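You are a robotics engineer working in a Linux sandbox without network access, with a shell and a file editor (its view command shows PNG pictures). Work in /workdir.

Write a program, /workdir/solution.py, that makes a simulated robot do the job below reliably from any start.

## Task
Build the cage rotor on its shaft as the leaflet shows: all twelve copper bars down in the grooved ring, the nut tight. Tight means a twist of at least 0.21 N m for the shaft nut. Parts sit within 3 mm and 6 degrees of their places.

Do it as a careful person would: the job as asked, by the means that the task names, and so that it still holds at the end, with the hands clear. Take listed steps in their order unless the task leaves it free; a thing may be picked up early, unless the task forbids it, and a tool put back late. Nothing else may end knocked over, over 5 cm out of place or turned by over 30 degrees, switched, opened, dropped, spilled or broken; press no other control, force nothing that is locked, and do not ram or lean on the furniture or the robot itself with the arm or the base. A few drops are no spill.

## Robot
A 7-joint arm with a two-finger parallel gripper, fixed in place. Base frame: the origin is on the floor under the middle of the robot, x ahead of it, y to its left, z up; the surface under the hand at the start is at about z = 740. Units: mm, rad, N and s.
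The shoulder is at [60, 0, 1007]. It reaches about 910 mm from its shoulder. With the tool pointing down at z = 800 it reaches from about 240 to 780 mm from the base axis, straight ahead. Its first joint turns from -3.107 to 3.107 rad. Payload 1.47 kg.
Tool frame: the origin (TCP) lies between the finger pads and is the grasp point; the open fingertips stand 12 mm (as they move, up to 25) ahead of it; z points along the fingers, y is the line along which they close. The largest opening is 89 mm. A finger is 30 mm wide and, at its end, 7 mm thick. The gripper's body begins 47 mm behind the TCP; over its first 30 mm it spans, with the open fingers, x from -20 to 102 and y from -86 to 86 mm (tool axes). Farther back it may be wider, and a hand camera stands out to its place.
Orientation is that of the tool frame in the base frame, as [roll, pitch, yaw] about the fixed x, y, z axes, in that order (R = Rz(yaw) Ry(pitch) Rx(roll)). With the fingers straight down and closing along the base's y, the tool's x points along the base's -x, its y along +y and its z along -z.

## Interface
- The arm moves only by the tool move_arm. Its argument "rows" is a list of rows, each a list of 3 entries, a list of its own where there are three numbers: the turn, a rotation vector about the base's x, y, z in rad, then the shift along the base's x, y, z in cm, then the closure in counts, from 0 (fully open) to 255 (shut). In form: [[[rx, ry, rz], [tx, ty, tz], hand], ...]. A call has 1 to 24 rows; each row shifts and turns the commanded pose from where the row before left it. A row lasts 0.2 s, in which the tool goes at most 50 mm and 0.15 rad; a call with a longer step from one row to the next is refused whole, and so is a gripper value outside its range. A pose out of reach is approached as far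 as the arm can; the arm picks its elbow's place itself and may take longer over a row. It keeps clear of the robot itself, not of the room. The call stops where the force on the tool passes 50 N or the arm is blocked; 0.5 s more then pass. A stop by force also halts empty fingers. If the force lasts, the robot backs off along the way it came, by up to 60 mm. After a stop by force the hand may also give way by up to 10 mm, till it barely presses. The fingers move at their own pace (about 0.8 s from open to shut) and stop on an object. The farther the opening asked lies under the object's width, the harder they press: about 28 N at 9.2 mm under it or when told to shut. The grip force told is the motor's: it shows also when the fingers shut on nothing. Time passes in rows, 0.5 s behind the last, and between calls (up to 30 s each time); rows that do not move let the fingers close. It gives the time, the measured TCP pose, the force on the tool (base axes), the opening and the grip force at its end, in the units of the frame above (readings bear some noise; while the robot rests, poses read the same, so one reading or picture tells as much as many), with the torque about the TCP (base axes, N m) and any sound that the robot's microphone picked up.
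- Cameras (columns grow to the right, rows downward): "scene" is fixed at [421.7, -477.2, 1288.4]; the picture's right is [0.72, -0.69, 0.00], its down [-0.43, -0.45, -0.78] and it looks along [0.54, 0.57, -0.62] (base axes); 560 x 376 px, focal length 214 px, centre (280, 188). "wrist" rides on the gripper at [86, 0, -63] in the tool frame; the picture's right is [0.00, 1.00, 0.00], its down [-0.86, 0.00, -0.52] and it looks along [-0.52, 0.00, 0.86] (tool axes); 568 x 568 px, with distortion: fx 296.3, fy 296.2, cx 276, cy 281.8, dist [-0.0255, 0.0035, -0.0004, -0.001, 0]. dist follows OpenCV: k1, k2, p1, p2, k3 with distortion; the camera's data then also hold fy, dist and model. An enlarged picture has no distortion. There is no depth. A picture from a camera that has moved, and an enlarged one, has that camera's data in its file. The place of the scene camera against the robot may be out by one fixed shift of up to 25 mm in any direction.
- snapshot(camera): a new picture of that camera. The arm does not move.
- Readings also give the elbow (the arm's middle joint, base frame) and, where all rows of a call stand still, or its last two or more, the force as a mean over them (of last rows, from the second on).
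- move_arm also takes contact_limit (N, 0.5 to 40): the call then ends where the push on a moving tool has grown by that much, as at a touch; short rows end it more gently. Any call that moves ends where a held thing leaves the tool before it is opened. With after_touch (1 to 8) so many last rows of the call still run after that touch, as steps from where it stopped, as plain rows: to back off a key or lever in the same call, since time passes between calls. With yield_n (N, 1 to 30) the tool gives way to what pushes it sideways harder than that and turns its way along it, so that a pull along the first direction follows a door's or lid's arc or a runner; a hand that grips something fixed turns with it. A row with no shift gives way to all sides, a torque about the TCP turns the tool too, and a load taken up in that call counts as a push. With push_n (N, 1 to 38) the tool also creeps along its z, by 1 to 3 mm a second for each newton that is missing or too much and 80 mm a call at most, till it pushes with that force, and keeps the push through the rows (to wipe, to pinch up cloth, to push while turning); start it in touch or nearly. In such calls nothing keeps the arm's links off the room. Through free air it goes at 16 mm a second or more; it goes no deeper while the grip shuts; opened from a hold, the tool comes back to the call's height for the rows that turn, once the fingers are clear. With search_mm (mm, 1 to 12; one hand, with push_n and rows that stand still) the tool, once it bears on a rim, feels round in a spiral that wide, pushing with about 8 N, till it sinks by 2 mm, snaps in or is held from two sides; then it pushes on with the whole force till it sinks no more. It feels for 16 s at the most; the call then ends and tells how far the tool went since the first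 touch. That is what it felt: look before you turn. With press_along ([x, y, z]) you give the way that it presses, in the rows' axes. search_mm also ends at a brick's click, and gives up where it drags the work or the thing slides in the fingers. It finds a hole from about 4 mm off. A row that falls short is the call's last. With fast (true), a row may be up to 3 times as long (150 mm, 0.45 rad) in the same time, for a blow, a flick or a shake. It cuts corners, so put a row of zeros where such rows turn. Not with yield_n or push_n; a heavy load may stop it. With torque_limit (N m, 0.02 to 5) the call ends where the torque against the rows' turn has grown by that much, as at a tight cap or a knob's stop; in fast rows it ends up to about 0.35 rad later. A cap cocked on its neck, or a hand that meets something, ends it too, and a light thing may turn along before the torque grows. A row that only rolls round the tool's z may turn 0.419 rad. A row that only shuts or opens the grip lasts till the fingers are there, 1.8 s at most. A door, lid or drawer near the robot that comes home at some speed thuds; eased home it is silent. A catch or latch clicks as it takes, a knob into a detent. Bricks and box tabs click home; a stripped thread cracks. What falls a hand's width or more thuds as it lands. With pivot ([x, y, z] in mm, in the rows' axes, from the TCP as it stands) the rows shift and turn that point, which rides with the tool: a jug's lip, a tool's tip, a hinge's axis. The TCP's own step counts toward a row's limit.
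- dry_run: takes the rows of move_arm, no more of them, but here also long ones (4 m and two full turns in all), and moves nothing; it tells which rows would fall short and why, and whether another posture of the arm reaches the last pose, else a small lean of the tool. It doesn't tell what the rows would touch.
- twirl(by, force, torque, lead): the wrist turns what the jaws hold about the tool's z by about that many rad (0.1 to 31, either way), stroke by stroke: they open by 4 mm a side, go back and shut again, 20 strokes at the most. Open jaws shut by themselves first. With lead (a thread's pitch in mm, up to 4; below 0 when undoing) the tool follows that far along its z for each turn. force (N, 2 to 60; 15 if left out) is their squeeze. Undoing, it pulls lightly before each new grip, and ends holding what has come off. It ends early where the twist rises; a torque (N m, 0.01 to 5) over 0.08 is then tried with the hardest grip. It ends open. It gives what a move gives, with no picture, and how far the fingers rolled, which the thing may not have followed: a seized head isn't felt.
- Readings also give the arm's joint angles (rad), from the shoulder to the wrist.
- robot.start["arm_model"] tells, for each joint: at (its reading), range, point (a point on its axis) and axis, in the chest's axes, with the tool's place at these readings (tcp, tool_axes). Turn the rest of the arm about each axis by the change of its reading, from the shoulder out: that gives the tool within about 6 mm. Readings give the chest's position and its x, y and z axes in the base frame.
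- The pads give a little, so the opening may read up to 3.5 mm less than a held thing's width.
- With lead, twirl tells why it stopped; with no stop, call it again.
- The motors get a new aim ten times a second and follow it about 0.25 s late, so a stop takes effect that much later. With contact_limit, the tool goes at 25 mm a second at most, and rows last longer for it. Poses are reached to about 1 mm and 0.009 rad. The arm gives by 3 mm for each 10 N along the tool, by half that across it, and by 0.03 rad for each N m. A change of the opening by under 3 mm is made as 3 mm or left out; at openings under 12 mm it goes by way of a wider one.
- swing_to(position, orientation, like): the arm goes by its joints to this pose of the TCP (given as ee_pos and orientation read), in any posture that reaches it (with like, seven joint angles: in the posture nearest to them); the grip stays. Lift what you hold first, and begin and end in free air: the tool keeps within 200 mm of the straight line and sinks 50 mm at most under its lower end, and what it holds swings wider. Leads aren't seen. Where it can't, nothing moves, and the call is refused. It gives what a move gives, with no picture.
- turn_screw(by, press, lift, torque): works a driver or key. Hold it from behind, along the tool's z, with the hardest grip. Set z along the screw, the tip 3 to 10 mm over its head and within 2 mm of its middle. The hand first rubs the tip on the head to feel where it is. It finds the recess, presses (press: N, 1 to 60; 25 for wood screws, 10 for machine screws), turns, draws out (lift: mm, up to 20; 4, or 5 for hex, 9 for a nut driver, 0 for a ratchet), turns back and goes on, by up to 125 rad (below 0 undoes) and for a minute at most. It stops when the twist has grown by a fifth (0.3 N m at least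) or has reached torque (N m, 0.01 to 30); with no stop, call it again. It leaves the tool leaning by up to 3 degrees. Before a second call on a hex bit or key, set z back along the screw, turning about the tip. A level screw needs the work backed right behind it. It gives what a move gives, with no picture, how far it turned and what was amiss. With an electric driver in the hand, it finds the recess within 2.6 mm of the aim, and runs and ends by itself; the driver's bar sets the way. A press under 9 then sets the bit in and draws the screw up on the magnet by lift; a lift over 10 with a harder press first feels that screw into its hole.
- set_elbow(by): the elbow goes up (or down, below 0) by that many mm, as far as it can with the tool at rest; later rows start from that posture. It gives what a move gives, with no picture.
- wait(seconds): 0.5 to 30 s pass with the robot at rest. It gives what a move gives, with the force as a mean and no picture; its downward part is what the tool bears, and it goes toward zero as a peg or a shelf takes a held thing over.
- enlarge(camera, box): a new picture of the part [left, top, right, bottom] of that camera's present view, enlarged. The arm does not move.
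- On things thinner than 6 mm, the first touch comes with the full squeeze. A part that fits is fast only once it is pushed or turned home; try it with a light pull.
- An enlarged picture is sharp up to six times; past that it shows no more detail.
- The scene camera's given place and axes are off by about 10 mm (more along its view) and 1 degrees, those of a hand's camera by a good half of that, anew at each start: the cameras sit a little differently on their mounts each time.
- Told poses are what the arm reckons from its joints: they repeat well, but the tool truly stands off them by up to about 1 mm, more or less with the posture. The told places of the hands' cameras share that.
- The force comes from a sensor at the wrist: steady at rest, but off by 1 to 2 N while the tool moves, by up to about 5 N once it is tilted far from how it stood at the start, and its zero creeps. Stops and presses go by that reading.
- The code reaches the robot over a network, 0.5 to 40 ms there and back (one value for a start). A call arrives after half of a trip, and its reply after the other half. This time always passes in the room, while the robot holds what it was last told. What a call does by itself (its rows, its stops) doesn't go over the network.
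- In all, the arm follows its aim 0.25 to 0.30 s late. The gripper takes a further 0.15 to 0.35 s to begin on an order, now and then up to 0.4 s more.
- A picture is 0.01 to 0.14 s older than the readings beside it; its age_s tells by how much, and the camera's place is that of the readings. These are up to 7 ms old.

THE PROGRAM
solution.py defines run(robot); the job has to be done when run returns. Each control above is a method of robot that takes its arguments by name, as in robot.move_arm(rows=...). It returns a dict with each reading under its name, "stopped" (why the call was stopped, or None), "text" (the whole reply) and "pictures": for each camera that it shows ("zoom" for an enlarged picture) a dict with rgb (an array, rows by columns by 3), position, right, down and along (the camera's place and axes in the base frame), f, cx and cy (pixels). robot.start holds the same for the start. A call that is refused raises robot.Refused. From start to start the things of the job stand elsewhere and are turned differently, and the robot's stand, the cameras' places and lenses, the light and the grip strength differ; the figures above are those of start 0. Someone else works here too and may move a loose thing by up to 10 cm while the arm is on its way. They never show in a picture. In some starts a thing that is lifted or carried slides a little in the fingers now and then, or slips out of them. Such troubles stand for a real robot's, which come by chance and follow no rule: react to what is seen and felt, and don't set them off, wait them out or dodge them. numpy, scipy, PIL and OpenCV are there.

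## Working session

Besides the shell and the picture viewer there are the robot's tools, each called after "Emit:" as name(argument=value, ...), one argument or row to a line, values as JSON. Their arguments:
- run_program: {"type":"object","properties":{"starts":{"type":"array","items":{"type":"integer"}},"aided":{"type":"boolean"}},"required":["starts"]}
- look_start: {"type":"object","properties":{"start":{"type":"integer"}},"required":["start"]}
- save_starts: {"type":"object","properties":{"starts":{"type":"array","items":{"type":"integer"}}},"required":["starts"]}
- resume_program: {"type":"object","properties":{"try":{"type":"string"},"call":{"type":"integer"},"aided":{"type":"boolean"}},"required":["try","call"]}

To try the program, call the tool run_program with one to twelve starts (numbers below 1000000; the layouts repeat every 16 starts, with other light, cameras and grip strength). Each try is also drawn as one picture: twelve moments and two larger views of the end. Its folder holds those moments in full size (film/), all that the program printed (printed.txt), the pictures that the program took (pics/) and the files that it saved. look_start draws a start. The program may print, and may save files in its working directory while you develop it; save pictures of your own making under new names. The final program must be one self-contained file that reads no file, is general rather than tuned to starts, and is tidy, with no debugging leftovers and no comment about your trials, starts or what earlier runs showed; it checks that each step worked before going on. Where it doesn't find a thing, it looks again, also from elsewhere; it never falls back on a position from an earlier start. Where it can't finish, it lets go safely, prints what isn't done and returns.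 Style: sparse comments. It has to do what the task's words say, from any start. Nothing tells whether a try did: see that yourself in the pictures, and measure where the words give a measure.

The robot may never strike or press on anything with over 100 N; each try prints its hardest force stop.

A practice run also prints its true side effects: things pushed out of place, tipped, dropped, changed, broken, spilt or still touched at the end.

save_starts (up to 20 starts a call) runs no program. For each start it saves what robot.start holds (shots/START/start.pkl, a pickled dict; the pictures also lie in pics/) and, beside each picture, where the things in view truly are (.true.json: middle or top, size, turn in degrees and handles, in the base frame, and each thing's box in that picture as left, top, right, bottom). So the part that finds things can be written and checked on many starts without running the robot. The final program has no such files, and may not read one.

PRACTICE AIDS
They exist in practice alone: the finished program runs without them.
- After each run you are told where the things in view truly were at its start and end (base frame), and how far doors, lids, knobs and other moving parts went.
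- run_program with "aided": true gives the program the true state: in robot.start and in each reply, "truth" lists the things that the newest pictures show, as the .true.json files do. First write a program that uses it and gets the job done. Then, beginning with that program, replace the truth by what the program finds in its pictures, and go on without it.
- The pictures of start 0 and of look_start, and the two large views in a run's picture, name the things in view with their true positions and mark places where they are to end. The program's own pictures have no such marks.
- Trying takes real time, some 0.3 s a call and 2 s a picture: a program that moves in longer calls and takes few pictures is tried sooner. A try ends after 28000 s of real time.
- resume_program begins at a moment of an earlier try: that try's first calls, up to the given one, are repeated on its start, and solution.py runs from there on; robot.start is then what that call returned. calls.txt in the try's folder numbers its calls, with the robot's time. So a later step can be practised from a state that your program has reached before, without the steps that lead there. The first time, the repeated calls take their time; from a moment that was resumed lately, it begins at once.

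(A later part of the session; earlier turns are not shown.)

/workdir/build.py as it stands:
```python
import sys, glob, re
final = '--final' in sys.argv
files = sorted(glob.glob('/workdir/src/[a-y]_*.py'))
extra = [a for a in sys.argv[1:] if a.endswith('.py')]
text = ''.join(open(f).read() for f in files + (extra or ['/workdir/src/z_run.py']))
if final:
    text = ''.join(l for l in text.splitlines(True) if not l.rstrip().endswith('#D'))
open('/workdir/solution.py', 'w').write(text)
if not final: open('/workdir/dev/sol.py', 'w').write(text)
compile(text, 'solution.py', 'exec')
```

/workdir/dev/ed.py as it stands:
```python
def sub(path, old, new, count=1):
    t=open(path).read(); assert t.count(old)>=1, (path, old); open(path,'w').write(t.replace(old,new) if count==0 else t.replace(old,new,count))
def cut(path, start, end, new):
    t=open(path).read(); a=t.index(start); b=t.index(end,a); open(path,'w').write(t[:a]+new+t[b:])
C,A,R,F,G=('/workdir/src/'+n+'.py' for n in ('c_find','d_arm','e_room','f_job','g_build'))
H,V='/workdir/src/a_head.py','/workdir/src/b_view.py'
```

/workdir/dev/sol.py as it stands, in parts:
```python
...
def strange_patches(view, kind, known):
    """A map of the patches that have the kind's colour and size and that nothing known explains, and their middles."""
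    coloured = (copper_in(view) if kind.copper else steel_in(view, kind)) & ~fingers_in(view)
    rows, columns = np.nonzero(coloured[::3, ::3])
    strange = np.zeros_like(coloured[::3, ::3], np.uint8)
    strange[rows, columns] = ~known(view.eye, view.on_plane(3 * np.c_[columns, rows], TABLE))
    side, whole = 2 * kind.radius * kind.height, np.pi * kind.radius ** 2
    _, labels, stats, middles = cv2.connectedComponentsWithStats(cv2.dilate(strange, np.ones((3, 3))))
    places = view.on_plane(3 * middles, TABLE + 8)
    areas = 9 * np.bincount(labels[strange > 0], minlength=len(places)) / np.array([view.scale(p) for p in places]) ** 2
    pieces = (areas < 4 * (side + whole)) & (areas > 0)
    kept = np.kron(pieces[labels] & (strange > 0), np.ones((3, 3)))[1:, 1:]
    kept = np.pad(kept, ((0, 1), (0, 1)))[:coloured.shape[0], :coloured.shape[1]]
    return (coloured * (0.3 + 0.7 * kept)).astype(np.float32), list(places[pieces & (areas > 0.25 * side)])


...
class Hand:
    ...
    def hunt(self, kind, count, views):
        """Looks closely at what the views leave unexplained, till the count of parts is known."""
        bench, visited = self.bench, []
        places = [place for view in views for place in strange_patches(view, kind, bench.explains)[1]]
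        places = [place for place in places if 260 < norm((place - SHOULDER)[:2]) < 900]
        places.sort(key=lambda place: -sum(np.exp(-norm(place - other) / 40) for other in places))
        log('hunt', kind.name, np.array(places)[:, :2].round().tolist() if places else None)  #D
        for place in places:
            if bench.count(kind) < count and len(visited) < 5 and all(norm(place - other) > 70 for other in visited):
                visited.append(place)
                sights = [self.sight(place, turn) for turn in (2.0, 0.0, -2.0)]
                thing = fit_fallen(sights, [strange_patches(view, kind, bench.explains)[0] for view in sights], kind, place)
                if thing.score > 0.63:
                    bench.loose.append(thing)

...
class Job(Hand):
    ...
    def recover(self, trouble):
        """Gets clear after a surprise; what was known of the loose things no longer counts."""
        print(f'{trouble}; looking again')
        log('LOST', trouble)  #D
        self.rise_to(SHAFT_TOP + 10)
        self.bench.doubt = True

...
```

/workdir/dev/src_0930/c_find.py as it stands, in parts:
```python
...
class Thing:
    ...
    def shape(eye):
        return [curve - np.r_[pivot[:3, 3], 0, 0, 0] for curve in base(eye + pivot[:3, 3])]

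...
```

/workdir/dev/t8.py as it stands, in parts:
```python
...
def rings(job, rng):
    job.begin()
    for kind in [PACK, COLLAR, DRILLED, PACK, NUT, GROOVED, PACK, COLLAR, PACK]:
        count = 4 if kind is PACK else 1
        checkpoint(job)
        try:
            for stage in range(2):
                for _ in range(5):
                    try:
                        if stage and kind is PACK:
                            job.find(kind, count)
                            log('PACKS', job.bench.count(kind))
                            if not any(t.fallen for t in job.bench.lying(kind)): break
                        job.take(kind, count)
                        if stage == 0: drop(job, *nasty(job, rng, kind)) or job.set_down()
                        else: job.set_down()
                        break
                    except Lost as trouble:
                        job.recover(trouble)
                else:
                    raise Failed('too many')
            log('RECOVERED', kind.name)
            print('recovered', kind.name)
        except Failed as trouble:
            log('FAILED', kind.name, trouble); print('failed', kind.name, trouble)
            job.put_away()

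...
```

```bash
cd /workdir && grep -v "  #\|^in hand\|   feed\|^hole\|^on shaft\|keyway\|^flat\|UNWIND\|^hunt" runs/021_start9/log.txt | sed 's/ loose .*//' | awk '!(/^grasp/ && $0==prev){print} {prev=$0}' | cut -c1-140 | head -70; grep -A5 "^drag" runs/021_start9/log.txt | sed 's/J \[[^]]*\]//' | cut -c1-200
```

```text
rack [ 524.23 -246.12  770.  ] set()
fallen copper bar [ 599.97 -331.16  743.66] [ 0.83 -0.55  0.01] support 0.893 colour 0.999
fallen copper bar [ 420.94 -400.45  743.49] [ 0.66 -0.75  0.01] support 0.869 colour 0.999
fallen copper bar [529.81 -97.83 772.94] [-0.19  0.52 -0.83] support 0.679 colour 0.299
fallen copper bar [379.68  32.85 743.21] [ 0.46 -0.89 -0.01] support 0.905 colour 1.0
grasp copper bar 0.022 38.328 [ 622.43 -346.12  766.34   -0.59   -0.      0.  ] 22
LOST dev: against the wall
rack [ 520.56 -244.73  770.  ] set()
fallen copper bar [ 420.97 -400.35  743.64] [-0.66  0.75 -0.02] support 0.893 colour 0.999
fallen copper bar [528.59 -98.54 772.97] [ 0.19 -0.53  0.83] support 0.643 colour 0.289
fallen copper bar [379.85  32.81 743.25] [ 0.46 -0.89 -0.01] support 0.905 colour 0.999
grasp copper bar 0.005 36.017 [ 438.87 -420.56  766.46   -0.85   -0.      0.  ] 22
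LOST dev: against the wall
rack [ 520.6  -243.68  770.  ] set()
fallen copper bar [522.51   7.36 742.86] [ 1.   -0.01  0.02] support 0.881 colour 0.997
fallen copper bar [379.91  32.74 742.88] [ 0.47 -0.89 -0.01] support 0.905 colour 0.996
fallen copper bar [528.43 -97.36 771.41] [-0.19  0.53 -0.82] support 0.679 colour 0.298
grasp copper bar 24.683 0.727 [497.05   7.51 768.16  -0.01  -0.    -0.35] 22
set down copper bar 0.007 [461.55  97.98 769.36   0.24   0.08  -0.34]
rack [ 520.49 -243.53  770.  ] set()
fallen copper bar [486.52 104.59 742.75] [-0.97 -0.24 -0.01] support 0.905 colour 1.0
fallen copper bar [379.83  32.74 742.86] [ 0.46 -0.89 -0.01] support 0.893 colour 0.999
fallen copper bar [528.52 -97.5  771.9 ] [ 0.18 -0.5   0.85] support 0.631 colour 0.3
grasp copper bar 0.001 72.512 [512.73 111.06 765.19   0.24   0.     0.  ] 22
LOST the copper bar has left the hand
bar in hole 11 0.146 3.126
bar in hole 11 0.188 36.216
rack [ 520.12 -244.81  770.  ] set()
fallen copper bar [529.89 -98.43 772.98] [-0.06  0.52 -0.85] support 0.643 colour 0.267
fallen copper bar [488.16  13.25 743.41] [ 0.83 -0.56  0.02] support 0.857 colour 1.0
fallen copper bar [379.99  32.69 743.21] [-0.46  0.89  0.01] support 0.893 colour 0.999
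grasp copper bar 1.489 15.903 [465.73  28.28 765.22   2.55   0.    -0.  ] 22
bar in hole 11 0.986 0.322
grasp copper bar 0.669 36.894 [392.51   8.77 765.28  -1.09  -0.     0.  ] 22
bar in hole 9 0.958 0.942
rack [ 520.38 -244.69  770.  ] set()
fallen copper bar [529.6  -98.38 773.27] [ 0.18 -0.52  0.84] support 0.655 colour 0.298
rack [ 520.7  -244.69  770.  ] set()
fallen copper bar [ 556.34 -267.86  743.85] [-0.56 -0.83 -0.01] support 0.631 colour 0.751
drag copper bar 46.803 [ 593.64 -233.89  765.13   -0.59   -0.      0.  ] [-61.37 -91.29  -0.  ]
rack [ 520.38 -244.77  770.  ] set()
fallen copper bar [529.15 -96.99 771.43] [-0.16  0.54 -0.83] support 0.631 colour 0.297
rack [ 520.8 -244.8  770. ] set()
fallen copper bar [ 556.43 -268.35  743.41] [-0.56 -0.83  0.01] support 0.655 colour 0.745
drag copper bar 48.577 [ 538.7  -315.58  764.68   -0.6    -0.      0.  ] [62.05 90.83 -0.  ]
rack [ 518.44 -245.3   770.  ] set()
fallen copper bar [ 616.09 -183.33  742.56] [ 0.58  0.82 -0.02] support 0.774 colour 0.978
grasp copper bar 0.737 19.135 [ 631.73 -161.32  764.43    0.95    0.      0.  ] 22
bar in hole 10 1.0 1.513
drag copper bar 46.803 [ 593.64 -233.89  765.13   -0.59   -0.      0.  ] [-61.37 -91.29  -0.  ]
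  #784 t1352 mv [ 593.64 -233.89  795.13   -0.59    0.      0.  ] err [-0.84  0.69  0.07]  F [ 0.3  0.  -1. ] op 0.0 20.5
  #785 t1353 mv [ 593.64 -233.89  760.13   -0.59    0.      0.  ] err [-0.24  0.79 33.87]  F [-0.1 -0.5 -0.8] op 0.0 20.8 stopped in row 3: the force on the tool changed by as much as was asked; the c
  #786 t1354 mv [ 593.64 -233.89  925.28   -0.59    0.      0.  ] err [0.26 0.69 0.72]  F [-0.2 -0.3 -1.3] op 0.0 21.1
  #787 t1357 mv [ 355.48 -238.94 1100.     -0.68   -0.39   -0.48] err [-0.18  1.04  0.3 ]  F [-0.1 -0.1 -1.3] op 88.8 0.0
  #788 pic drift [0.25 1.09 0.29 0.56 0.6  0.12]
--
drag copper bar 48.577 [ 538.7  -315.58  764.68   -0.6    -0.      0.  ] [62.05 90.83 -0.  ]
  #829 t1424 mv [ 538.7  -315.58  794.68   -0.6     0.      0.  ] err [-0.7  -0.42  0.22]  F [ 0.1 -0.4 -1. ] op 0.0 20.2
  #830 t1427 mv [ 538.7  -315.58  759.68   -0.6     0.      0.  ] err [-0.1   0.08  4.52]  F [-0.1 -0.2 -0.9] op 0.0 20.0 stopped in row 13: the force on the tool changed by as much as was asked; the 
  #831 t1432 mv [ 600.75 -224.75  764.15   -0.6     0.      0.  ] err [-0.75 -2.35  0.15]  F [-3.  -3.8  3.7] op 0.0 20.1
  #832 t1434 mv [ 600.75 -224.75  925.28   -0.6     0.      0.  ] err [-0.55 -0.95 -2.08]  F [-0.7  0.  -1.1] op 0.0 20.5
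  #833 t1436 mv [ 355.48 -238.94 1100.     -0.68   -0.39   -0.48] err [-0.58 -0.56 -1.9 ]  F [-0.7 -0.5 -1.4] op 88.8 0.2
```

```bash
cd /workdir && grep -B12 "^LOST the copper bar has" runs/021_start9/log.txt | sed 's/J \[[^]]*\]//' | cut -c1-200; echo; grep -h "^fallen \(copper\|drilled\|grooved\)" runs/01[3-9]_*/log.txt runs/02*/log.txt | awk '{s=$(NF-2); c=$NF; if (c>0.4 && s<0.75) print}' | cut -c1-120 | sort | uniq | head -30
```

```text
  #655 t1099 mv [ 535.74 -177.55  948.     -2.3     0.      0.  ] err [-0.24  0.15 -0.3 ]  F [ 0.1 -0.1 -0.8] op 88.8 0.0
  #656 pic drift [-0.17  0.27 -0.71  0.18 -0.65  0.02]
fallen copper bar [528.52 -97.5  771.9 ] [ 0.18 -0.5   0.85] support 0.631 colour 0.3
grasp copper bar 0.001 72.512 [512.73 111.06 765.19   0.24   0.     0.  ] 22
grasp copper bar 0.001 72.512 [512.73 111.06 765.19   0.24   0.     0.  ] 22
  #657 t1106 mv [512.73 111.06 815.19   0.24   0.     0.  ] err [-1.23  0.04  0.51]  F [ 0.1 -0.5 -0.9] op 21.8 0.1
  #658 t1111 mv [512.73 111.06 762.19   0.24   0.     0.  ] err [-0.93 -0.26  3.11]  F [-1.  -0.4  0.1] op 21.8 0.0 stopped in row 19: the force on the tool changed by as much as was asked; the comman
  #659 pic drift [-0.6   0.02 -0.15  0.25 -0.3   0.32]
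  #660 t1112 mv [512.13 111.07 765.14   0.24  -0.     0.  ] err [-0.33 -0.27  0.16]  F [-0.9 -0.4 -0.7] op 5.9 26.4
  #661 t1113 mv [512.13 111.07 795.14   0.24  -0.     0.  ] err [-0.63 -0.37  0.06]  F [ 0.   0.  -1.1] op 5.9 25.8
hole 824.692 11 4.28
  #662 t1117 mv [513.86 -13.07 954.55  -1.5   -1.1    0.51] err [ -0.96  52.17 -26.35]  F [ 0.  -0.3 -1.1] op 0.0 22.3 heard: thud stopped in row 16: the held thing left the tool; the commanded pose i
LOST the copper bar has left the hand

fallen copper bar [ 389.96 -268.25  744.1 ] [-0.93  0.38  0.  ] edges 0.719 colour 0.945
fallen copper bar [ 433.49 -271.54  742.77] [-0.08  1.    0.01] edges 0.747 colour 0.93
fallen copper bar [ 434.27 -271.37  744.44] [-0.09  1.    0.01] edges 0.741 colour 0.899
fallen copper bar [ 443.85 -275.36  743.86] [-0.53 -0.84  0.01] edges 0.59 colour 0.95
fallen copper bar [ 489.13 -191.95  742.92] [-0.92 -0.39  0.02] edges 0.745 colour 0.992
fallen copper bar [ 489.38 -191.83  743.27] [-0.93 -0.38  0.01] edges 0.705 colour 0.966
fallen copper bar [ 489.6  -191.75  742.55] [-0.93 -0.37  0.01] edges 0.652 colour 0.981
fallen copper bar [ 489.7  -191.88  743.32] [-0.92 -0.38  0.01] edges 0.74 colour 0.988
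fallen copper bar [ 492.65 -190.62  743.43] [0.92 0.39 0.04] edges 0.598 colour 0.91
fallen copper bar [ 501.38 -262.79  744.18] [-0.96  0.29  0.  ] edges 0.741 colour 0.953
fallen copper bar [ 501.66 -367.42  772.47] [-0.95  0.31  0.04] edges 0.557 colour 0.775
fallen copper bar [ 519.91 -292.59  743.12] [0.34 0.94 0.03] edges 0.707 colour 0.923
fallen copper bar [ 524.96 -229.15  744.06] [-0.23  0.97  0.  ] edges 0.749 colour 0.88
fallen copper bar [ 532.03 -167.16  743.56] [ 0.88 -0.47  0.02] edges 0.715 colour 0.99
fallen copper bar [ 544.92 -226.2   744.81] [ 0.47 -0.88  0.  ] edges 0.731 colour 0.972
fallen copper bar [ 556.34 -267.86  743.85] [-0.56 -0.83 -0.01] support 0.631 colour 0.751
fallen copper bar [ 556.43 -268.35  743.41] [-0.56 -0.83  0.01] support 0.655 colour 0.745
fallen copper bar [ 596.95 -263.43  743.98] [-0.19  0.98  0.01] edges 0.728 colour 0.991
fallen copper bar [ 659.74 -180.73  744.63] [-0.29  0.96  0.01] edges 0.734 colour 0.999
fallen copper bar [ 698.19 -235.14  744.96] [-0.25  0.97  0.01] edges 0.718 colour 0.987
fallen copper bar [497.09  99.14 772.63] [ 0.41 -0.44  0.8 ] edges 0.42 colour 0.716
fallen copper bar [539.39 -98.12 755.58] [-0.43  0.9   0.01] edges 0.7 colour 0.774
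fallen copper bar [539.62 -98.42 754.77] [ 0.43 -0.9   0.  ] edges 0.707 colour 0.776
fallen copper bar [539.64 -98.52 755.42] [-0.43  0.9   0.02] edges 0.7 colour 0.77
fallen copper bar [539.84 -99.11 754.92] [-0.43  0.9   0.03] edges 0.724 colour 0.744
fallen copper bar [539.88 -99.49 755.3 ] [-0.43  0.9   0.04] edges 0.716 colour 0.727
fallen copper bar [539.9  -98.89 754.38] [ 0.42 -0.91  0.01] edges 0.698 colour 0.791
fallen copper bar [539.91 -99.18 754.8 ] [-0.42  0.91  0.01] edges 0.698 colour 0.755
fallen copper bar [540.15 -99.27 754.68] [-0.43  0.9   0.03] edges 0.693 colour 0.751
fallen copper bar [540.26 -99.8  752.67] [ 0.43 -0.9   0.02] edges 0.683 colour 0.769
```

```bash
cd /workdir && grep -v "  #\|^in hand\|   feed\|^hole\|^on shaft\|keyway\|^flat\|UNWIND" runs/019_start0/log.txt | sed 's/^rack.* loose /loose /' | awk '!(/^grasp/ && $0==prev){print} {prev=$0}' | sed -n '/NASTY lamination pack rack/,$p' | cut -c1-210 | head -24; echo ------; grep -v "  #\|^in hand\|   feed\|^hole\|^on shaft\|keyway\|UNWIND\|^rack" runs/019_start7/log.txt | awk '!(/^grasp/ && $0==prev){print} {prev=$0}' | sed -n '/NASTY spacer/,$p' | cut -c1-150 | head -64
```

```text
NASTY lamination pack rackside
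LOST DROPPED lamination pack at [ 585. -311.  770.] from [ 5.8509e+02 -3.1160e+02  8.5096e+02 -5.4000e-01 -0.0000e+00 -0.0000e+00]
loose [('drill', [487.0, -190.6], 1.0), ('groov', [666.3, 109.8], 1.0), ('lamin', [849.8, 275.0], 0.97), ('lamin', [699.9, 235.0], 0.96), ('lamin', [838.1, -74.7], 0.96), ('lamin', [591.7, -315.5], 0.87), ('sha
PACKS 4
RECOVERED lamination pack
=== STEP 0 after call 419
grasp spacer collar 0.0 80.802 [ 486.51 -475.69  768.85   -0.84   -0.     -0.  ] 42
grasp spacer collar 0.0 80.967 [ 486.72 -476.28  768.85   -0.84   -0.     -0.  ] 42
NASTY spacer collar rack
LOST DROPPED spacer collar at [ 640. -215.  770.] from [ 6.3971e+02 -2.1517e+02  8.5620e+02 -3.6000e-01 -0.0000e+00 -0.0000e+00]
loose [('drill', [487.0, -190.3], 1.0), ('groov', [666.4, 109.7], 1.0), ('lamin', [849.5, 275.1], 0.97), ('lamin', [701.0, 235.4], 0.96), ('lamin', [837.8, -74.4], 0.96), ('lamin', [591.6, -315.2], 0.87), ('sha
hunt spacer collar [[651.0, -203.0], [906.0, 44.0], [639.0, -225.0], [846.0, 403.0], [855.0, 317.0], [796.0, 396.0], [847.0, 237.0], [639.0, -239.0], [531.0, -57.0]]
fallen spacer collar [ 628.91 -213.61  778.37] [ 0.01  0.01 -1.  ] support 0.947 colour 0.836
grasp spacer collar 6.455 1.545 [ 628.91 -213.61  799.22   -0.36   -0.      0.  ] 42
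set down spacer collar 0.022 [497.33 -52.79 768.51  -0.12  -0.    -0.  ]
grasp spacer collar 0.0 55.759 [496.84 -52.67 768.85  -0.12  -0.    -0.  ] 42
grasp spacer collar 0.0 55.198 [497.57 -52.37 768.85  -0.12  -0.    -0.  ] 42
set down spacer collar 0.002 [496.64 -52.6  767.31  -0.12  -0.    -0.  ]
RECOVERED spacer collar
=== STEP 0 after call 472
grasp lamination pack 1.138 58.323 [701.   235.41 763.2    0.49   0.    -0.  ] 74
grasp lamination pack 0.356 51.856 [698.95 234.99 763.2    0.35   0.    -0.  ] 74
NASTY lamination pack plate
LOST DROPPED lamination pack at [618. -11. 740.] from [ 6.1849e+02 -1.0600e+01  8.0643e+02 -2.0000e-02 -0.0000e+00 -0.0000e+00]
------
NASTY spacer collar rackside
LOST DROPPED spacer collar at [ 589. -424.  770.] from [ 5.8915e+02 -4.2398e+02  8.5604e+02 -6.8000e-01 -0.0000e+00 -0.0000e+00]
hunt spacer collar [[608.0, -427.0], [607.0, -427.0], [601.0, -423.0], [838.0, -47.0]]
fallen spacer collar [ 601.22 -421.92  752.95] [1.   0.08 0.02] support 0.823 colour 0.851
grasp spacer collar 7.64 0.809 [ 601.22 -421.92  773.8     0.08    0.      0.  ] 42
LOST something is in the way of the spacer collar
hunt spacer collar [[607.0, -427.0], [608.0, -427.0], [601.0, -424.0], [840.0, -45.0]]
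fallen spacer collar [ 601.16 -422.08  753.15] [1.   0.08 0.02] support 0.807 colour 0.849
grasp spacer collar 8.244 1.193 [ 601.16 -422.08  774.     -3.06   -0.     -0.  ] 42
LOST something is in the way of the spacer collar
hunt spacer collar [[608.0, -427.0], [607.0, -427.0], [601.0, -423.0], [841.0, -45.0]]
fallen spacer collar [ 601.22 -422.02  753.08] [1.   0.09 0.03] support 0.827 colour 0.86
grasp spacer collar 27.336 1.114 [ 601.22 -422.02  773.93    0.09    0.      0.  ] 42
LOST something is in the way of the spacer collar
hunt spacer collar [[608.0, -427.0], [608.0, -426.0], [601.0, -423.0], [871.0, 389.0], [835.0, -45.0]]
fallen spacer collar [ 601.1  -421.91  753.27] [1.   0.09 0.01] support 0.819 colour 0.858
grasp spacer collar 28.826 0.609 [ 601.1  -421.91  774.11   -3.05   -0.     -0.  ] 42
LOST something is in the way of the spacer collar
hunt spacer collar [[608.0, -427.0], [608.0, -427.0], [601.0, -423.0], [842.0, -45.0]]
fallen spacer collar [ 601.1  -421.92  753.04] [1.   0.08 0.02] support 0.827 colour 0.852
grasp spacer collar 47.533 0.913 [ 601.1  -421.92  773.89    0.08    0.      0.  ] 42
LOST something is in the way of the spacer collar
FAILED spacer collar too many
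=== STEP 0 after call 228
grasp drilled ring 0.0 15.205 [ 637.72 -293.29  763.2    -0.47   -0.     -0.  ] 74
flat drilled ring [ 638.05 -293.98  744.77] [ 0.33 -0.69 -0.23] 1.0
grasp drilled ring 0.0 15.5 [ 638.05 -293.98  763.2    -0.47   -0.     -0.  ] 74
flat drilled ring [ 638.76 -293.63  745.19] [0.72 0.35 0.19] 0.995
NASTY drilled ring plate
LOST DROPPED drilled ring at [ 456. -236.  740.] from [ 4.5577e+02 -2.3616e+02  8.6374e+02 -5.4000e-01 -0.0000e+00 -0.0000e+00]
grasp drilled ring 1.344 12.563 [ 453.36 -235.73  763.2    -2.78   -0.      0.  ] 74
flat drilled ring [ 453.93 -234.72  745.  ] [0.57 1.01 0.  ] 0.574
LOST the drilled ring is not where it was
hunt drilled ring [[452.0, -235.0], [443.0, -249.0], [452.0, -235.0], [451.0, -239.0], [451.0, -239.0]]
fallen drilled ring [ 452.72 -236.04  753.55] [ 0.32 -0.   -0.95] support 0.992 colour 0.734
grasp drilled ring 6.959 1.362 [ 452.72 -236.04  771.75   -0.01   -0.      0.  ] 74
set down drilled ring 0.067 [ 394.01 -293.08  766.05   -0.72    0.23    0.26]
grasp drilled ring 0.0 22.315 [ 390.79 -290.13  763.2    -0.72   -0.     -0.  ] 74
flat drilled ring [ 391.22 -290.49  744.9 ] [ 0.43 -0.36 -0.1 ] 0.995
grasp drilled ring 0.0 21.796 [ 391.22 -290.49  763.2    -0.72   -0.     -0.  ] 74
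flat drilled ring [ 391.54 -290.77  745.33] [ 0.32 -0.29  0.33] 1.0
set down drilled ring 0.005 [ 390.99 -290.44  763.16   -0.72   -0.     -0.  ]
LOST the drilled ring has left the hand
grasp drilled ring 0.0 20.814 [ 384.73 -298.05  763.2    -0.74   -0.     -0.  ] 74
flat drilled ring [ 384.63 -298.06  745.17] [-0.1  -0.    0.17] 1.0
grasp drilled ring 0.0 20.885 [ 384.63 -298.06  763.2    -0.74   -0.     -0.  ] 74
flat drilled ring [ 385.15 -298.5   745.22] [ 0.52 -0.44  0.22] 1.0
set down drilled ring 0.005 [ 442.03 -481.55  763.38   -0.9    -0.     -0.  ]
RECOVERED drilled ring
=== STEP 0 after call 331
grasp lamination pack 0.957 67.616 [461.98 179.51 763.2    0.42   0.    -0.  ] 74
flat lamination pack [461.99 178.94 747.12] [ 0.01 -0.57  0.12] 0.972
grasp lamination pack 0.508 67.274 [461.99 178.94 763.2    0.42   0.    -0.  ] 74
flat lamination pack [462.36 179.41 747.51] [0.36 0.46 0.51] 0.941
NASTY lamination pack rack
LOST DROPPED lamination pack at [ 564. -326.  770.] from [ 5.6348e+02 -3.2588e+02  8.5113e+02 -5.7000e-01 -0.0000e+00 -0.0000e+00]
hunt lamination pack [[607.0, -427.0], [577.0, -331.0], [607.0, -426.0], [564.0, -344.0], [601.0, -423.0], [588.0, -344.0], [551.0, -350.0], [841.0, -
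fallen lamination pack [ 563.03 -327.36  777.57] [0.03 0.01 1.  ] support 0.488 colour 0.481
fallen lamination pack [ 562.76 -326.8   776.92] [-0.01 -0.02  1.  ] support 0.888 colour 0.621
PACKS 4
grasp lamination pack 7.92 1.088 [ 562.76 -326.8   793.12    1.1     0.      0.  ] 74
set down lamination pack 0.005 [ 657.7  -225.07  763.79   -0.36   -0.     -0.  ]
grasp lamination pack 1.034 43.247 [ 398.54 -378.28  763.2    -0.84   -0.     -0.  ] 74
flat lamination pack [ 399.07 -378.19  747.13] [0.53 0.09 0.13] 0.972
```

```bash
cd /workdir && cat > /tmp/e.py <<'EOF'
import sys; sys.path.insert(0,'/workdir/dev')
from ed import *
sub(F,"if thing.score > 0.63:","if thing.score > (0.5 if kind.copper else 0.63):")
sub(C,"    return (coloured * (0.3 + 0.7 * kept)).astype(np.float32), list(places[pieces & (areas > 0.25 * side)])",
"""    uncut = (stats[:, :2] > 0).all(1) & (stats[:, :2] + stats[:, 2:4] < strange.shape[::-1]).all(1)
    return (coloured * (0.3 + 0.7 * kept)).astype(np.float32), list(places[pieces & uncut & (areas > 0.25 * side)])""")
sub('/workdir/dev/t8.py',"""            for stage in range(2):
                for _ in range(5):""","""            for stage in range(2):
                for _ in range(9):""")
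sub('/workdir/dev/t8.py',"""    print(f'{trouble}; looking again')""","",) if False else None
EOF
python3 /tmp/e.py; cat >> dev/t8.py <<'EOF'


_print = print
def print(*words):
    if not str(words[0]).startswith(('DROPPED', 'dev drop', 'recovered')): _print(*words)
EOF
python3 build.py && python3 build.py dev/t8.py
```

```text
(no output)
```

Emit:
run_program(
  starts=[4,7,9,10,2,13],
  aided=true,
)

```text
start 4: the program crashed; ended at 0 s after 0 calls; force stops 0; side effects: none; picture: runs/022_start4/film.png
truly, at the start (base frame, mm): grooved end ring middle [667.0, -93.0, 745.0], turned 140.0 degrees; lamination pack middle [516.0, 69.0, 747.0], turned -89.0 degrees; lamination pack middle [662.0, 72.0, 747.0], turned 124.0 degrees; lamination pack middle [842.0, 245.0, 747.0], turned -57.0 degrees; lamination pack middle [619.0, 220.0, 747.0], turned -12.0 degrees; copper bar middle [482.0, -224.0, 783.0], turned -78.0 degrees; copper bar middle [489.0, -256.0, 783.0], turned -78.0 degrees; copper bar middle [496.0, -287.0, 783.0], turned -78.0 degrees; copper bar middle [503.0, -318.0, 783.0], turned -78.0 degrees; copper bar middle [509.0, -349.0, 783.0], turned -78.0 degrees; copper bar middle [516.0, -381.0, 783.0], turned -78.0 degrees; copper bar middle [525.0, -215.0, 783.0], turned -78.0 degrees; copper bar middle [532.0, -246.0, 783.0], turned -78.0 degrees; copper bar middle [539.0, -278.0, 783.0], turned -78.0 degrees; copper bar middle [546.0, -309.0, 783.0], turned -78.0 degrees; copper bar middle [552.0, -340.0, 783.0], turned -78.0 degrees
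truly, at the end (base frame, mm): grooved end ring middle [667.0, -93.0, 745.0], turned 140.0 degrees; lamination pack middle [516.0, 69.0, 747.0], turned -89.0 degrees; lamination pack middle [662.0, 72.0, 747.0], turned 124.0 degrees; lamination pack middle [842.0, 245.0, 747.0], turned -57.0 degrees; lamination pack middle [619.0, 220.0, 747.0], turned -12.0 degrees; copper bar middle [482.0, -224.0, 783.0], turned -78.0 degrees; copper bar middle [489.0, -256.0, 783.0], turned -78.0 degrees; copper bar middle [496.0, -287.0, 783.0], turned -78.0 degrees; copper bar middle [503.0, -318.0, 783.0], turned -78.0 degrees; copper bar middle [509.0, -349.0, 783.0], turned -78.0 degrees; copper bar middle [516.0, -381.0, 783.0], turned -78.0 degrees; copper bar middle [525.0, -215.0, 783.0], turned -78.0 degrees; copper bar middle [532.0, -246.0, 783.0], turned -78.0 degrees; copper bar middle [539.0, -278.0, 783.0], turned -78.0 degrees; copper bar middle [546.0, -309.0, 783.0], turned -78.0 degrees; copper bar middle [552.0, -340.0, 783.0], turned -78.0 degrees
Traceback (most recent call last):
  File "solution.py", line 2147, in run
    (bars if rng.integers(2) else rings)(job, rng)
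    ~~~~~~~~~~~~~~~~~~~~~~~~~~~~~~~~~~~~^^^^^^^^^^
  File "solution.py", line 2133, in bars
    saved = {k: job.__dict__.pop(k) for k in ('take_from_rack', 'shut_on')}; checkpoint(job); job.__dict__.update(saved)
                                                                             ~~~~~~~~~~^^^^^
  File "solution.py", line 2020, in checkpoint
    log('=== STEP', job.done, 'after call', job.arm.calls)  #D
    ~~~^^^^^^^^^^^^^^^^^^^^^^^^^^^^^^^^^^^^^^^^^^^^^^^^^^^
  File "solution.py", line 61, in log
    print(*[round(float(w), 3) if isinstance(w, (float, np.floating)) else w for w in words], file=file)  #D
    ~~~~~^^^^^^^^^^^^^^^^^^^^^^^^^^^^^^^^^^^^^^^^^^^^^^^^^^^^^^^^^^^^^^^^^^^^^^^^^^^^^^^^^^^^^^^^^^^^^^^
TypeError: print() got an unexpected keyword argument 'file'

start 7: the program crashed; ended at 3 s after 1 calls; force stops 0; side effects: none; picture: runs/022_start7/film.png
truly, at the start (base frame, mm): grooved end ring middle [527.0, 38.0, 745.0], turned -99.0 degrees; lamination pack middle [621.0, -102.0, 747.0], turned -163.0 degrees; lamination pack middle [362.0, 144.0, 747.0], turned -116.0 degrees; lamination pack middle [659.0, 106.0, 747.0], turned -152.0 degrees; lamination pack middle [326.0, -105.0, 747.0], turned 23.0 degrees; copper bar middle [517.0, -298.0, 783.0], turned -85.0 degrees; copper bar middle [520.0, -330.0, 783.0], turned -85.0 degrees; copper bar middle [523.0, -362.0, 783.0], turned -85.0 degrees; copper bar middle [526.0, -394.0, 783.0], turned -85.0 degrees; copper bar middle [528.0, -426.0, 783.0], turned -85.0 degrees; copper bar middle [531.0, -458.0, 783.0], turned -85.0 degrees; copper bar middle [561.0, -295.0, 783.0], turned -85.0 degrees; copper bar middle [564.0, -326.0, 783.0], turned -85.0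 degrees; copper bar middle [567.0, -358.0, 783.0], turned -85.0 degrees; copper bar middle [569.0, -390.0, 783.0], turned -85.0 degrees; copper bar middle [572.0, -422.0, 783.0], turned -85.0 degrees
truly, at the end (base frame, mm): grooved end ring middle [527.0, 38.0, 745.0], turned -99.0 degrees; lamination pack middle [621.0, -102.0, 747.0], turned -163.0 degrees; lamination pack middle [362.0, 144.0, 747.0], turned -116.0 degrees; lamination pack middle [659.0, 106.0, 747.0], turned -152.0 degrees; lamination pack middle [326.0, -105.0, 747.0], turned 23.0 degrees; copper bar middle [517.0, -298.0, 783.0], turned -85.0 degrees; copper bar middle [520.0, -330.0, 783.0], turned -85.0 degrees; copper bar middle [561.0, -295.0, 783.0], turned -85.0 degrees; drilled end ring middle [639.0, -294.0, 745.0], turned -3.0 degrees
Traceback (most recent call last):
  File "solution.py", line 2147, in run
    (bars if rng.integers(2) else rings)(job, rng)
    ~~~~~~~~~~~~~~~~~~~~~~~~~~~~~~~~~~~~^^^^^^^^^^
  File "solution.py", line 2059, in rings
    job.begin()
    ~~~~~~~~~^^
  File "solution.py", line 1969, in begin
    self.arm.home()
    ~~~~~~~~~~~~~^^
  File "solution.py", line 966, in home
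    self.swing(HOME_JOINTS)
    ~~~~~~~~~~^^^^^^^^^^^^^
  File "solution.py", line 962, in swing
    log(f'  #{self.calls} swing', self.aim, self.reply['joint angles'])  #D
    ~~~^^^^^^^^^^^^^^^^^^^^^^^^^^^^^^^^^^^^^^^^^^^^^^^^^^^^^^^^^^^^^^^^
  File "solution.py", line 61, in log
    print(*[round(float(w), 3) if isinstance(w, (float, np.floating)) else w for w in words], file=file)  #D
    ~~~~~^^^^^^^^^^^^^^^^^^^^^^^^^^^^^^^^^^^^^^^^^^^^^^^^^^^^^^^^^^^^^^^^^^^^^^^^^^^^^^^^^^^^^^^^^^^^^^^
TypeError: print() got an unexpected keyword argument 'file'

start 9: the program crashed; ended at 0 s after 0 calls; force stops 0; side effects: none; picture: runs/022_start9/film.png
truly, at the start (base frame, mm): grooved end ring middle [485.0, 180.0, 745.0], turned 156.0 degrees; lamination pack middle [611.0, 20.0, 747.0], turned -63.0 degrees; lamination pack middle [314.0, 42.0, 747.0], turned -135.0 degrees; lamination pack middle [346.0, -81.0, 747.0], turned 110.0 degrees; lamination pack middle [627.0, 112.0, 747.0], turned -9.0 degrees; copper bar middle [556.0, -169.0, 783.0], turned -120.0 degrees; copper bar middle [540.0, -196.0, 783.0], turned -120.0 degrees; copper bar middle [524.0, -224.0, 783.0], turned -120.0 degrees; copper bar middle [508.0, -252.0, 783.0], turned -120.0 degrees; copper bar middle [492.0, -280.0, 783.0], turned -120.0 degrees; copper bar middle [476.0, -307.0, 783.0], turned -120.0 degrees; copper bar middle [594.0, -191.0, 783.0], turned -120.0 degrees; copper bar middle [578.0, -218.0, 783.0], turned -120.0 degrees; copper bar middle [562.0, -246.0, 783.0], turned -120.0 degrees; copper bar middle [546.0, -274.0, 783.0], turned -120.0 degrees; copper bar middle [530.0, -302.0, 783.0], turned -120.0 degrees
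truly, at the end (base frame, mm): grooved end ring middle [485.0, 180.0, 745.0], turned 156.0 degrees; lamination pack middle [611.0, 20.0, 747.0], turned -63.0 degrees; lamination pack middle [314.0, 42.0, 747.0], turned -135.0 degrees; lamination pack middle [346.0, -81.0, 747.0], turned 110.0 degrees; lamination pack middle [627.0, 112.0, 747.0], turned -9.0 degrees; copper bar middle [556.0, -169.0, 783.0], turned -120.0 degrees; copper bar middle [540.0, -196.0, 783.0], turned -120.0 degrees; copper bar middle [524.0, -224.0, 783.0], turned -120.0 degrees; copper bar middle [508.0, -252.0, 783.0], turned -120.0 degrees; copper bar middle [492.0, -280.0, 783.0], turned -120.0 degrees; copper bar middle [476.0, -307.0, 783.0], turned -120.0 degrees; copper bar middle [594.0, -191.0, 783.0], turned -120.0 degrees; copper bar middle [578.0, -218.0, 783.0], turned -120.0 degrees; copper bar middle [562.0, -246.0, 783.0], turned -120.0 degrees; copper bar middle [546.0, -274.0, 783.0], turned -120.0 degrees; copper bar middle [530.0, -302.0, 783.0], turned -120.0 degrees
Traceback (most recent call last):
  File "solution.py", line 2147, in run
    (bars if rng.integers(2) else rings)(job, rng)
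    ~~~~~~~~~~~~~~~~~~~~~~~~~~~~~~~~~~~~^^^^^^^^^^
  File "solution.py", line 2133, in bars
    saved = {k: job.__dict__.pop(k) for k in ('take_from_rack', 'shut_on')}; checkpoint(job); job.__dict__.update(saved)
                                                                             ~~~~~~~~~~^^^^^
  File "solution.py", line 2020, in checkpoint
    log('=== STEP', job.done, 'after call', job.arm.calls)  #D
    ~~~^^^^^^^^^^^^^^^^^^^^^^^^^^^^^^^^^^^^^^^^^^^^^^^^^^^
  File "solution.py", line 61, in log
    print(*[round(float(w), 3) if isinstance(w, (float, np.floating)) else w for w in words], file=file)  #D
    ~~~~~^^^^^^^^^^^^^^^^^^^^^^^^^^^^^^^^^^^^^^^^^^^^^^^^^^^^^^^^^^^^^^^^^^^^^^^^^^^^^^^^^^^^^^^^^^^^^^^
TypeError: print() got an unexpected keyword argument 'file'

start 10: the program crashed; ended at 0 s after 0 calls; force stops 0; side effects: none; picture: runs/022_start10/film.png
truly, at the start (base frame, mm): grooved end ring middle [488.0, -142.0, 745.0], turned -26.0 degrees; lamination pack middle [712.0, 196.0, 747.0], turned 133.0 degrees; lamination pack middle [377.0, -67.0, 747.0], turned -114.0 degrees; lamination pack middle [484.0, 14.0, 747.0], turned -8.0 degrees; lamination pack middle [633.0, 38.0, 747.0], turned -118.0 degrees; copper bar middle [510.0, -343.0, 783.0], turned -70.0 degrees; copper bar middle [521.0, -373.0, 783.0], turned -70.0 degrees; copper bar middle [532.0, -403.0, 783.0], turned -70.0 degrees; copper bar middle [543.0, -433.0, 783.0], turned -70.0 degrees; copper bar middle [554.0, -463.0, 783.0], turned -70.0 degrees; copper bar middle [565.0, -493.0, 783.0], turned -70.0 degrees; copper bar middle [551.0, -328.0, 783.0], turned -70.0 degrees; copper bar middle [562.0, -358.0, 783.0], turned -70.0 degrees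; copper bar middle [573.0, -388.0, 783.0], turned -70.0 degrees; copper bar middle [584.0, -418.0, 783.0], turned -70.0 degrees; copper bar middle [595.0, -448.0, 783.0], turned -70.0 degrees
truly, at the end (base frame, mm): grooved end ring middle [488.0, -142.0, 745.0], turned -26.0 degrees; lamination pack middle [712.0, 196.0, 747.0], turned 133.0 degrees; lamination pack middle [377.0, -67.0, 747.0], turned -114.0 degrees; lamination pack middle [484.0, 14.0, 747.0], turned -8.0 degrees; lamination pack middle [633.0, 38.0, 747.0], turned -118.0 degrees; copper bar middle [510.0, -343.0, 783.0], turned -70.0 degrees; copper bar middle [521.0, -373.0, 783.0], turned -70.0 degrees; copper bar middle [532.0, -403.0, 783.0], turned -70.0 degrees; copper bar middle [543.0, -433.0, 783.0], turned -70.0 degrees; copper bar middle [554.0, -463.0, 783.0], turned -70.0 degrees; copper bar middle [565.0, -493.0, 783.0], turned -70.0 degrees; copper bar middle [551.0, -328.0, 783.0], turned -70.0 degrees; copper bar middle [562.0, -358.0, 783.0], turned -70.0 degrees; copper bar middle [573.0, -388.0, 783.0], turned -70.0 degrees; copper bar middle [584.0, -418.0, 783.0], turned -70.0 degrees; copper bar middle [595.0, -448.0, 783.0], turned -70.0 degrees
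Traceback (most recent call last):
  File "solution.py", line 2147, in run
    (bars if rng.integers(2) else rings)(job, rng)
    ~~~~~~~~~~~~~~~~~~~~~~~~~~~~~~~~~~~~^^^^^^^^^^
  File "solution.py", line 2133, in bars
    saved = {k: job.__dict__.pop(k) for k in ('take_from_rack', 'shut_on')}; checkpoint(job); job.__dict__.update(saved)
                                                                             ~~~~~~~~~~^^^^^
  File "solution.py", line 2020, in checkpoint
    log('=== STEP', job.done, 'after call', job.arm.calls)  #D
    ~~~^^^^^^^^^^^^^^^^^^^^^^^^^^^^^^^^^^^^^^^^^^^^^^^^^^^
  File "solution.py", line 61, in log
    print(*[round(float(w), 3) if isinstance(w, (float, np.floating)) else w for w in words], file=file)  #D
    ~~~~~^^^^^^^^^^^^^^^^^^^^^^^^^^^^^^^^^^^^^^^^^^^^^^^^^^^^^^^^^^^^^^^^^^^^^^^^^^^^^^^^^^^^^^^^^^^^^^^
TypeError: print() got an unexpected keyword argument 'file'

start 2: the program crashed; ended at 4 s after 1 calls; force stops 0; side effects: none; picture: runs/022_start2/film.png
truly, at the start (base frame, mm): grooved end ring middle [746.0, 156.0, 745.0], turned 16.0 degrees; lamination pack middle [733.0, -69.0, 747.0], turned 97.0 degrees; lamination pack middle [547.0, 320.0, 747.0], turned 122.0 degrees; lamination pack middle [680.0, 36.0, 747.0], turned 13.0 degrees; lamination pack middle [800.0, 279.0, 747.0], turned -119.0 degrees; copper bar middle [590.0, -165.0, 783.0], turned -100.0 degrees; copper bar middle [584.0, -196.0, 783.0], turned -100.0 degrees; copper bar middle [578.0, -228.0, 783.0], turned -100.0 degrees; copper bar middle [572.0, -259.0, 783.0], turned -100.0 degrees; copper bar middle [567.0, -291.0, 783.0], turned -100.0 degrees; copper bar middle [561.0, -322.0, 783.0], turned -100.0 degrees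; copper bar middle [633.0, -173.0, 783.0], turned -100.0 degrees; copper bar middle [627.0, -204.0, 783.0], turned -100.0 degrees; copper bar middle [622.0, -236.0, 783.0], turned -100.0 degrees; copper bar middle [616.0, -267.0, 783.0], turned -100.0 degrees; copper bar middle [610.0, -299.0, 783.0], turned -100.0 degrees
truly, at the end (base frame, mm): grooved end ring middle [746.0, 156.0, 745.0], turned 16.0 degrees; lamination pack middle [733.0, -69.0, 747.0], turned 97.0 degrees; lamination pack middle [547.0, 320.0, 747.0], turned 122.0 degrees; lamination pack middle [680.0, 36.0, 747.0], turned 13.0 degrees; lamination pack middle [800.0, 279.0, 747.0], turned -119.0 degrees; copper bar middle [590.0, -165.0, 783.0], turned -100.0 degrees; copper bar middle [584.0, -196.0, 783.0], turned -100.0 degrees; copper bar middle [578.0, -228.0, 783.0], turned -100.0 degrees; copper bar middle [572.0, -259.0, 783.0], turned -100.0 degrees; copper bar middle [567.0, -291.0, 783.0], turned -100.0 degrees; copper bar middle [561.0, -322.0, 783.0], turned -100.0 degrees; copper bar middle [627.0, -204.0, 783.0], turned -100.0 degrees; copper bar middle [622.0, -236.0, 783.0], turned -100.0 degrees; copper bar middle [616.0, -267.0, 783.0], turned -100.0 degrees; copper bar middle [610.0, -299.0, 783.0], turned -100.0 degrees; drilled end ring middle [444.0, -90.0, 745.0], turned 99.0 degrees
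Traceback (most recent call last):
  File "solution.py", line 2147, in run
    (bars if rng.integers(2) else rings)(job, rng)
    ~~~~~~~~~~~~~~~~~~~~~~~~~~~~~~~~~~~~^^^^^^^^^^
  File "solution.py", line 2059, in rings
    job.begin()
    ~~~~~~~~~^^
  File "solution.py", line 1969, in begin
    self.arm.home()
    ~~~~~~~~~~~~~^^
  File "solution.py", line 966, in home
    self.swing(HOME_JOINTS)
    ~~~~~~~~~~^^^^^^^^^^^^^
  File "solution.py", line 962, in swing
    log(f'  #{self.calls} swing', self.aim, self.reply['joint angles'])  #D
    ~~~^^^^^^^^^^^^^^^^^^^^^^^^^^^^^^^^^^^^^^^^^^^^^^^^^^^^^^^^^^^^^^^^
  File "solution.py", line 61, in log
    print(*[round(float(w), 3) if isinstance(w, (float, np.floating)) else w for w in words], file=file)  #D
    ~~~~~^^^^^^^^^^^^^^^^^^^^^^^^^^^^^^^^^^^^^^^^^^^^^^^^^^^^^^^^^^^^^^^^^^^^^^^^^^^^^^^^^^^^^^^^^^^^^^^
TypeError: print() got an unexpected keyword argument 'file'

start 13: the program crashed; ended at 0 s after 0 calls; force stops 0; side effects: none; picture: runs/022_start13/film.png
truly, at the start (base frame, mm): grooved end ring middle [407.0, 194.0, 745.0], turned 150.0 degrees; lamination pack middle [701.0, 42.0, 747.0], turned 179.0 degrees; lamination pack middle [588.0, 207.0, 747.0], turned 49.0 degrees; lamination pack middle [577.0, 39.0, 747.0], turned -15.0 degrees; lamination pack middle [407.0, 105.0, 747.0], turned -81.0 degrees; copper bar middle [543.0, -227.0, 783.0], turned -82.0 degrees; copper bar middle [547.0, -259.0, 783.0], turned -82.0 degrees; copper bar middle [552.0, -291.0, 783.0], turned -82.0 degrees; copper bar middle [556.0, -322.0, 783.0], turned -82.0 degrees; copper bar middle [561.0, -354.0, 783.0], turned -82.0 degrees; copper bar middle [566.0, -386.0, 783.0], turned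 -82.0 degrees; copper bar middle [586.0, -221.0, 783.0], turned -82.0 degrees; copper bar middle [591.0, -253.0, 783.0], turned -82.0 degrees; copper bar middle [595.0, -284.0, 783.0], turned -82.0 degrees; copper bar middle [600.0, -316.0, 783.0], turned -82.0 degrees; copper bar middle [605.0, -348.0, 783.0], turned -82.0 degrees
truly, at the end (base frame, mm): grooved end ring middle [407.0, 194.0, 745.0], turned 150.0 degrees; lamination pack middle [701.0, 42.0, 747.0], turned 179.0 degrees; lamination pack middle [588.0, 207.0, 747.0], turned 49.0 degrees; lamination pack middle [577.0, 39.0, 747.0], turned -15.0 degrees; lamination pack middle [407.0, 105.0, 747.0], turned -81.0 degrees; copper bar middle [543.0, -227.0, 783.0], turned -82.0 degrees; copper bar middle [547.0, -259.0, 783.0], turned -82.0 degrees; copper bar middle [552.0, -291.0, 783.0], turned -82.0 degrees; copper bar middle [556.0, -322.0, 783.0], turned -82.0 degrees; copper bar middle [561.0, -354.0, 783.0], turned -82.0 degrees; copper bar middle [566.0, -386.0, 783.0], turned -82.0 degrees; copper bar middle [586.0, -221.0, 783.0], turned -82.0 degrees; copper bar middle [591.0, -253.0, 783.0], turned -82.0 degrees; copper bar middle [595.0, -284.0, 783.0], turned -82.0 degrees; copper bar middle [600.0, -316.0, 783.0], turned -82.0 degrees; copper bar middle [605.0, -348.0, 783.0], turned -82.0 degrees
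Traceback (most recent call last):
  File "solution.py", line 2147, in run
    (bars if rng.integers(2) else rings)(job, rng)
    ~~~~~~~~~~~~~~~~~~~~~~~~~~~~~~~~~~~~^^^^^^^^^^
  File "solution.py", line 2133, in bars
    saved = {k: job.__dict__.pop(k) for k in ('take_from_rack', 'shut_on')}; checkpoint(job); job.__dict__.update(saved)
                                                                             ~~~~~~~~~~^^^^^
  File "solution.py", line 2020, in checkpoint
    log('=== STEP', job.done, 'after call', job.arm.calls)  #D
    ~~~^^^^^^^^^^^^^^^^^^^^^^^^^^^^^^^^^^^^^^^^^^^^^^^^^^^
  File "solution.py", line 61, in log
    print(*[round(float(w), 3) if isinstance(w, (float, np.floating)) else w for w in words], file=file)  #D
    ~~~~~^^^^^^^^^^^^^^^^^^^^^^^^^^^^^^^^^^^^^^^^^^^^^^^^^^^^^^^^^^^^^^^^^^^^^^^^^^^^^^^^^^^^^^^^^^^^^^^
TypeError: print() got an unexpected keyword argument 'file'
```

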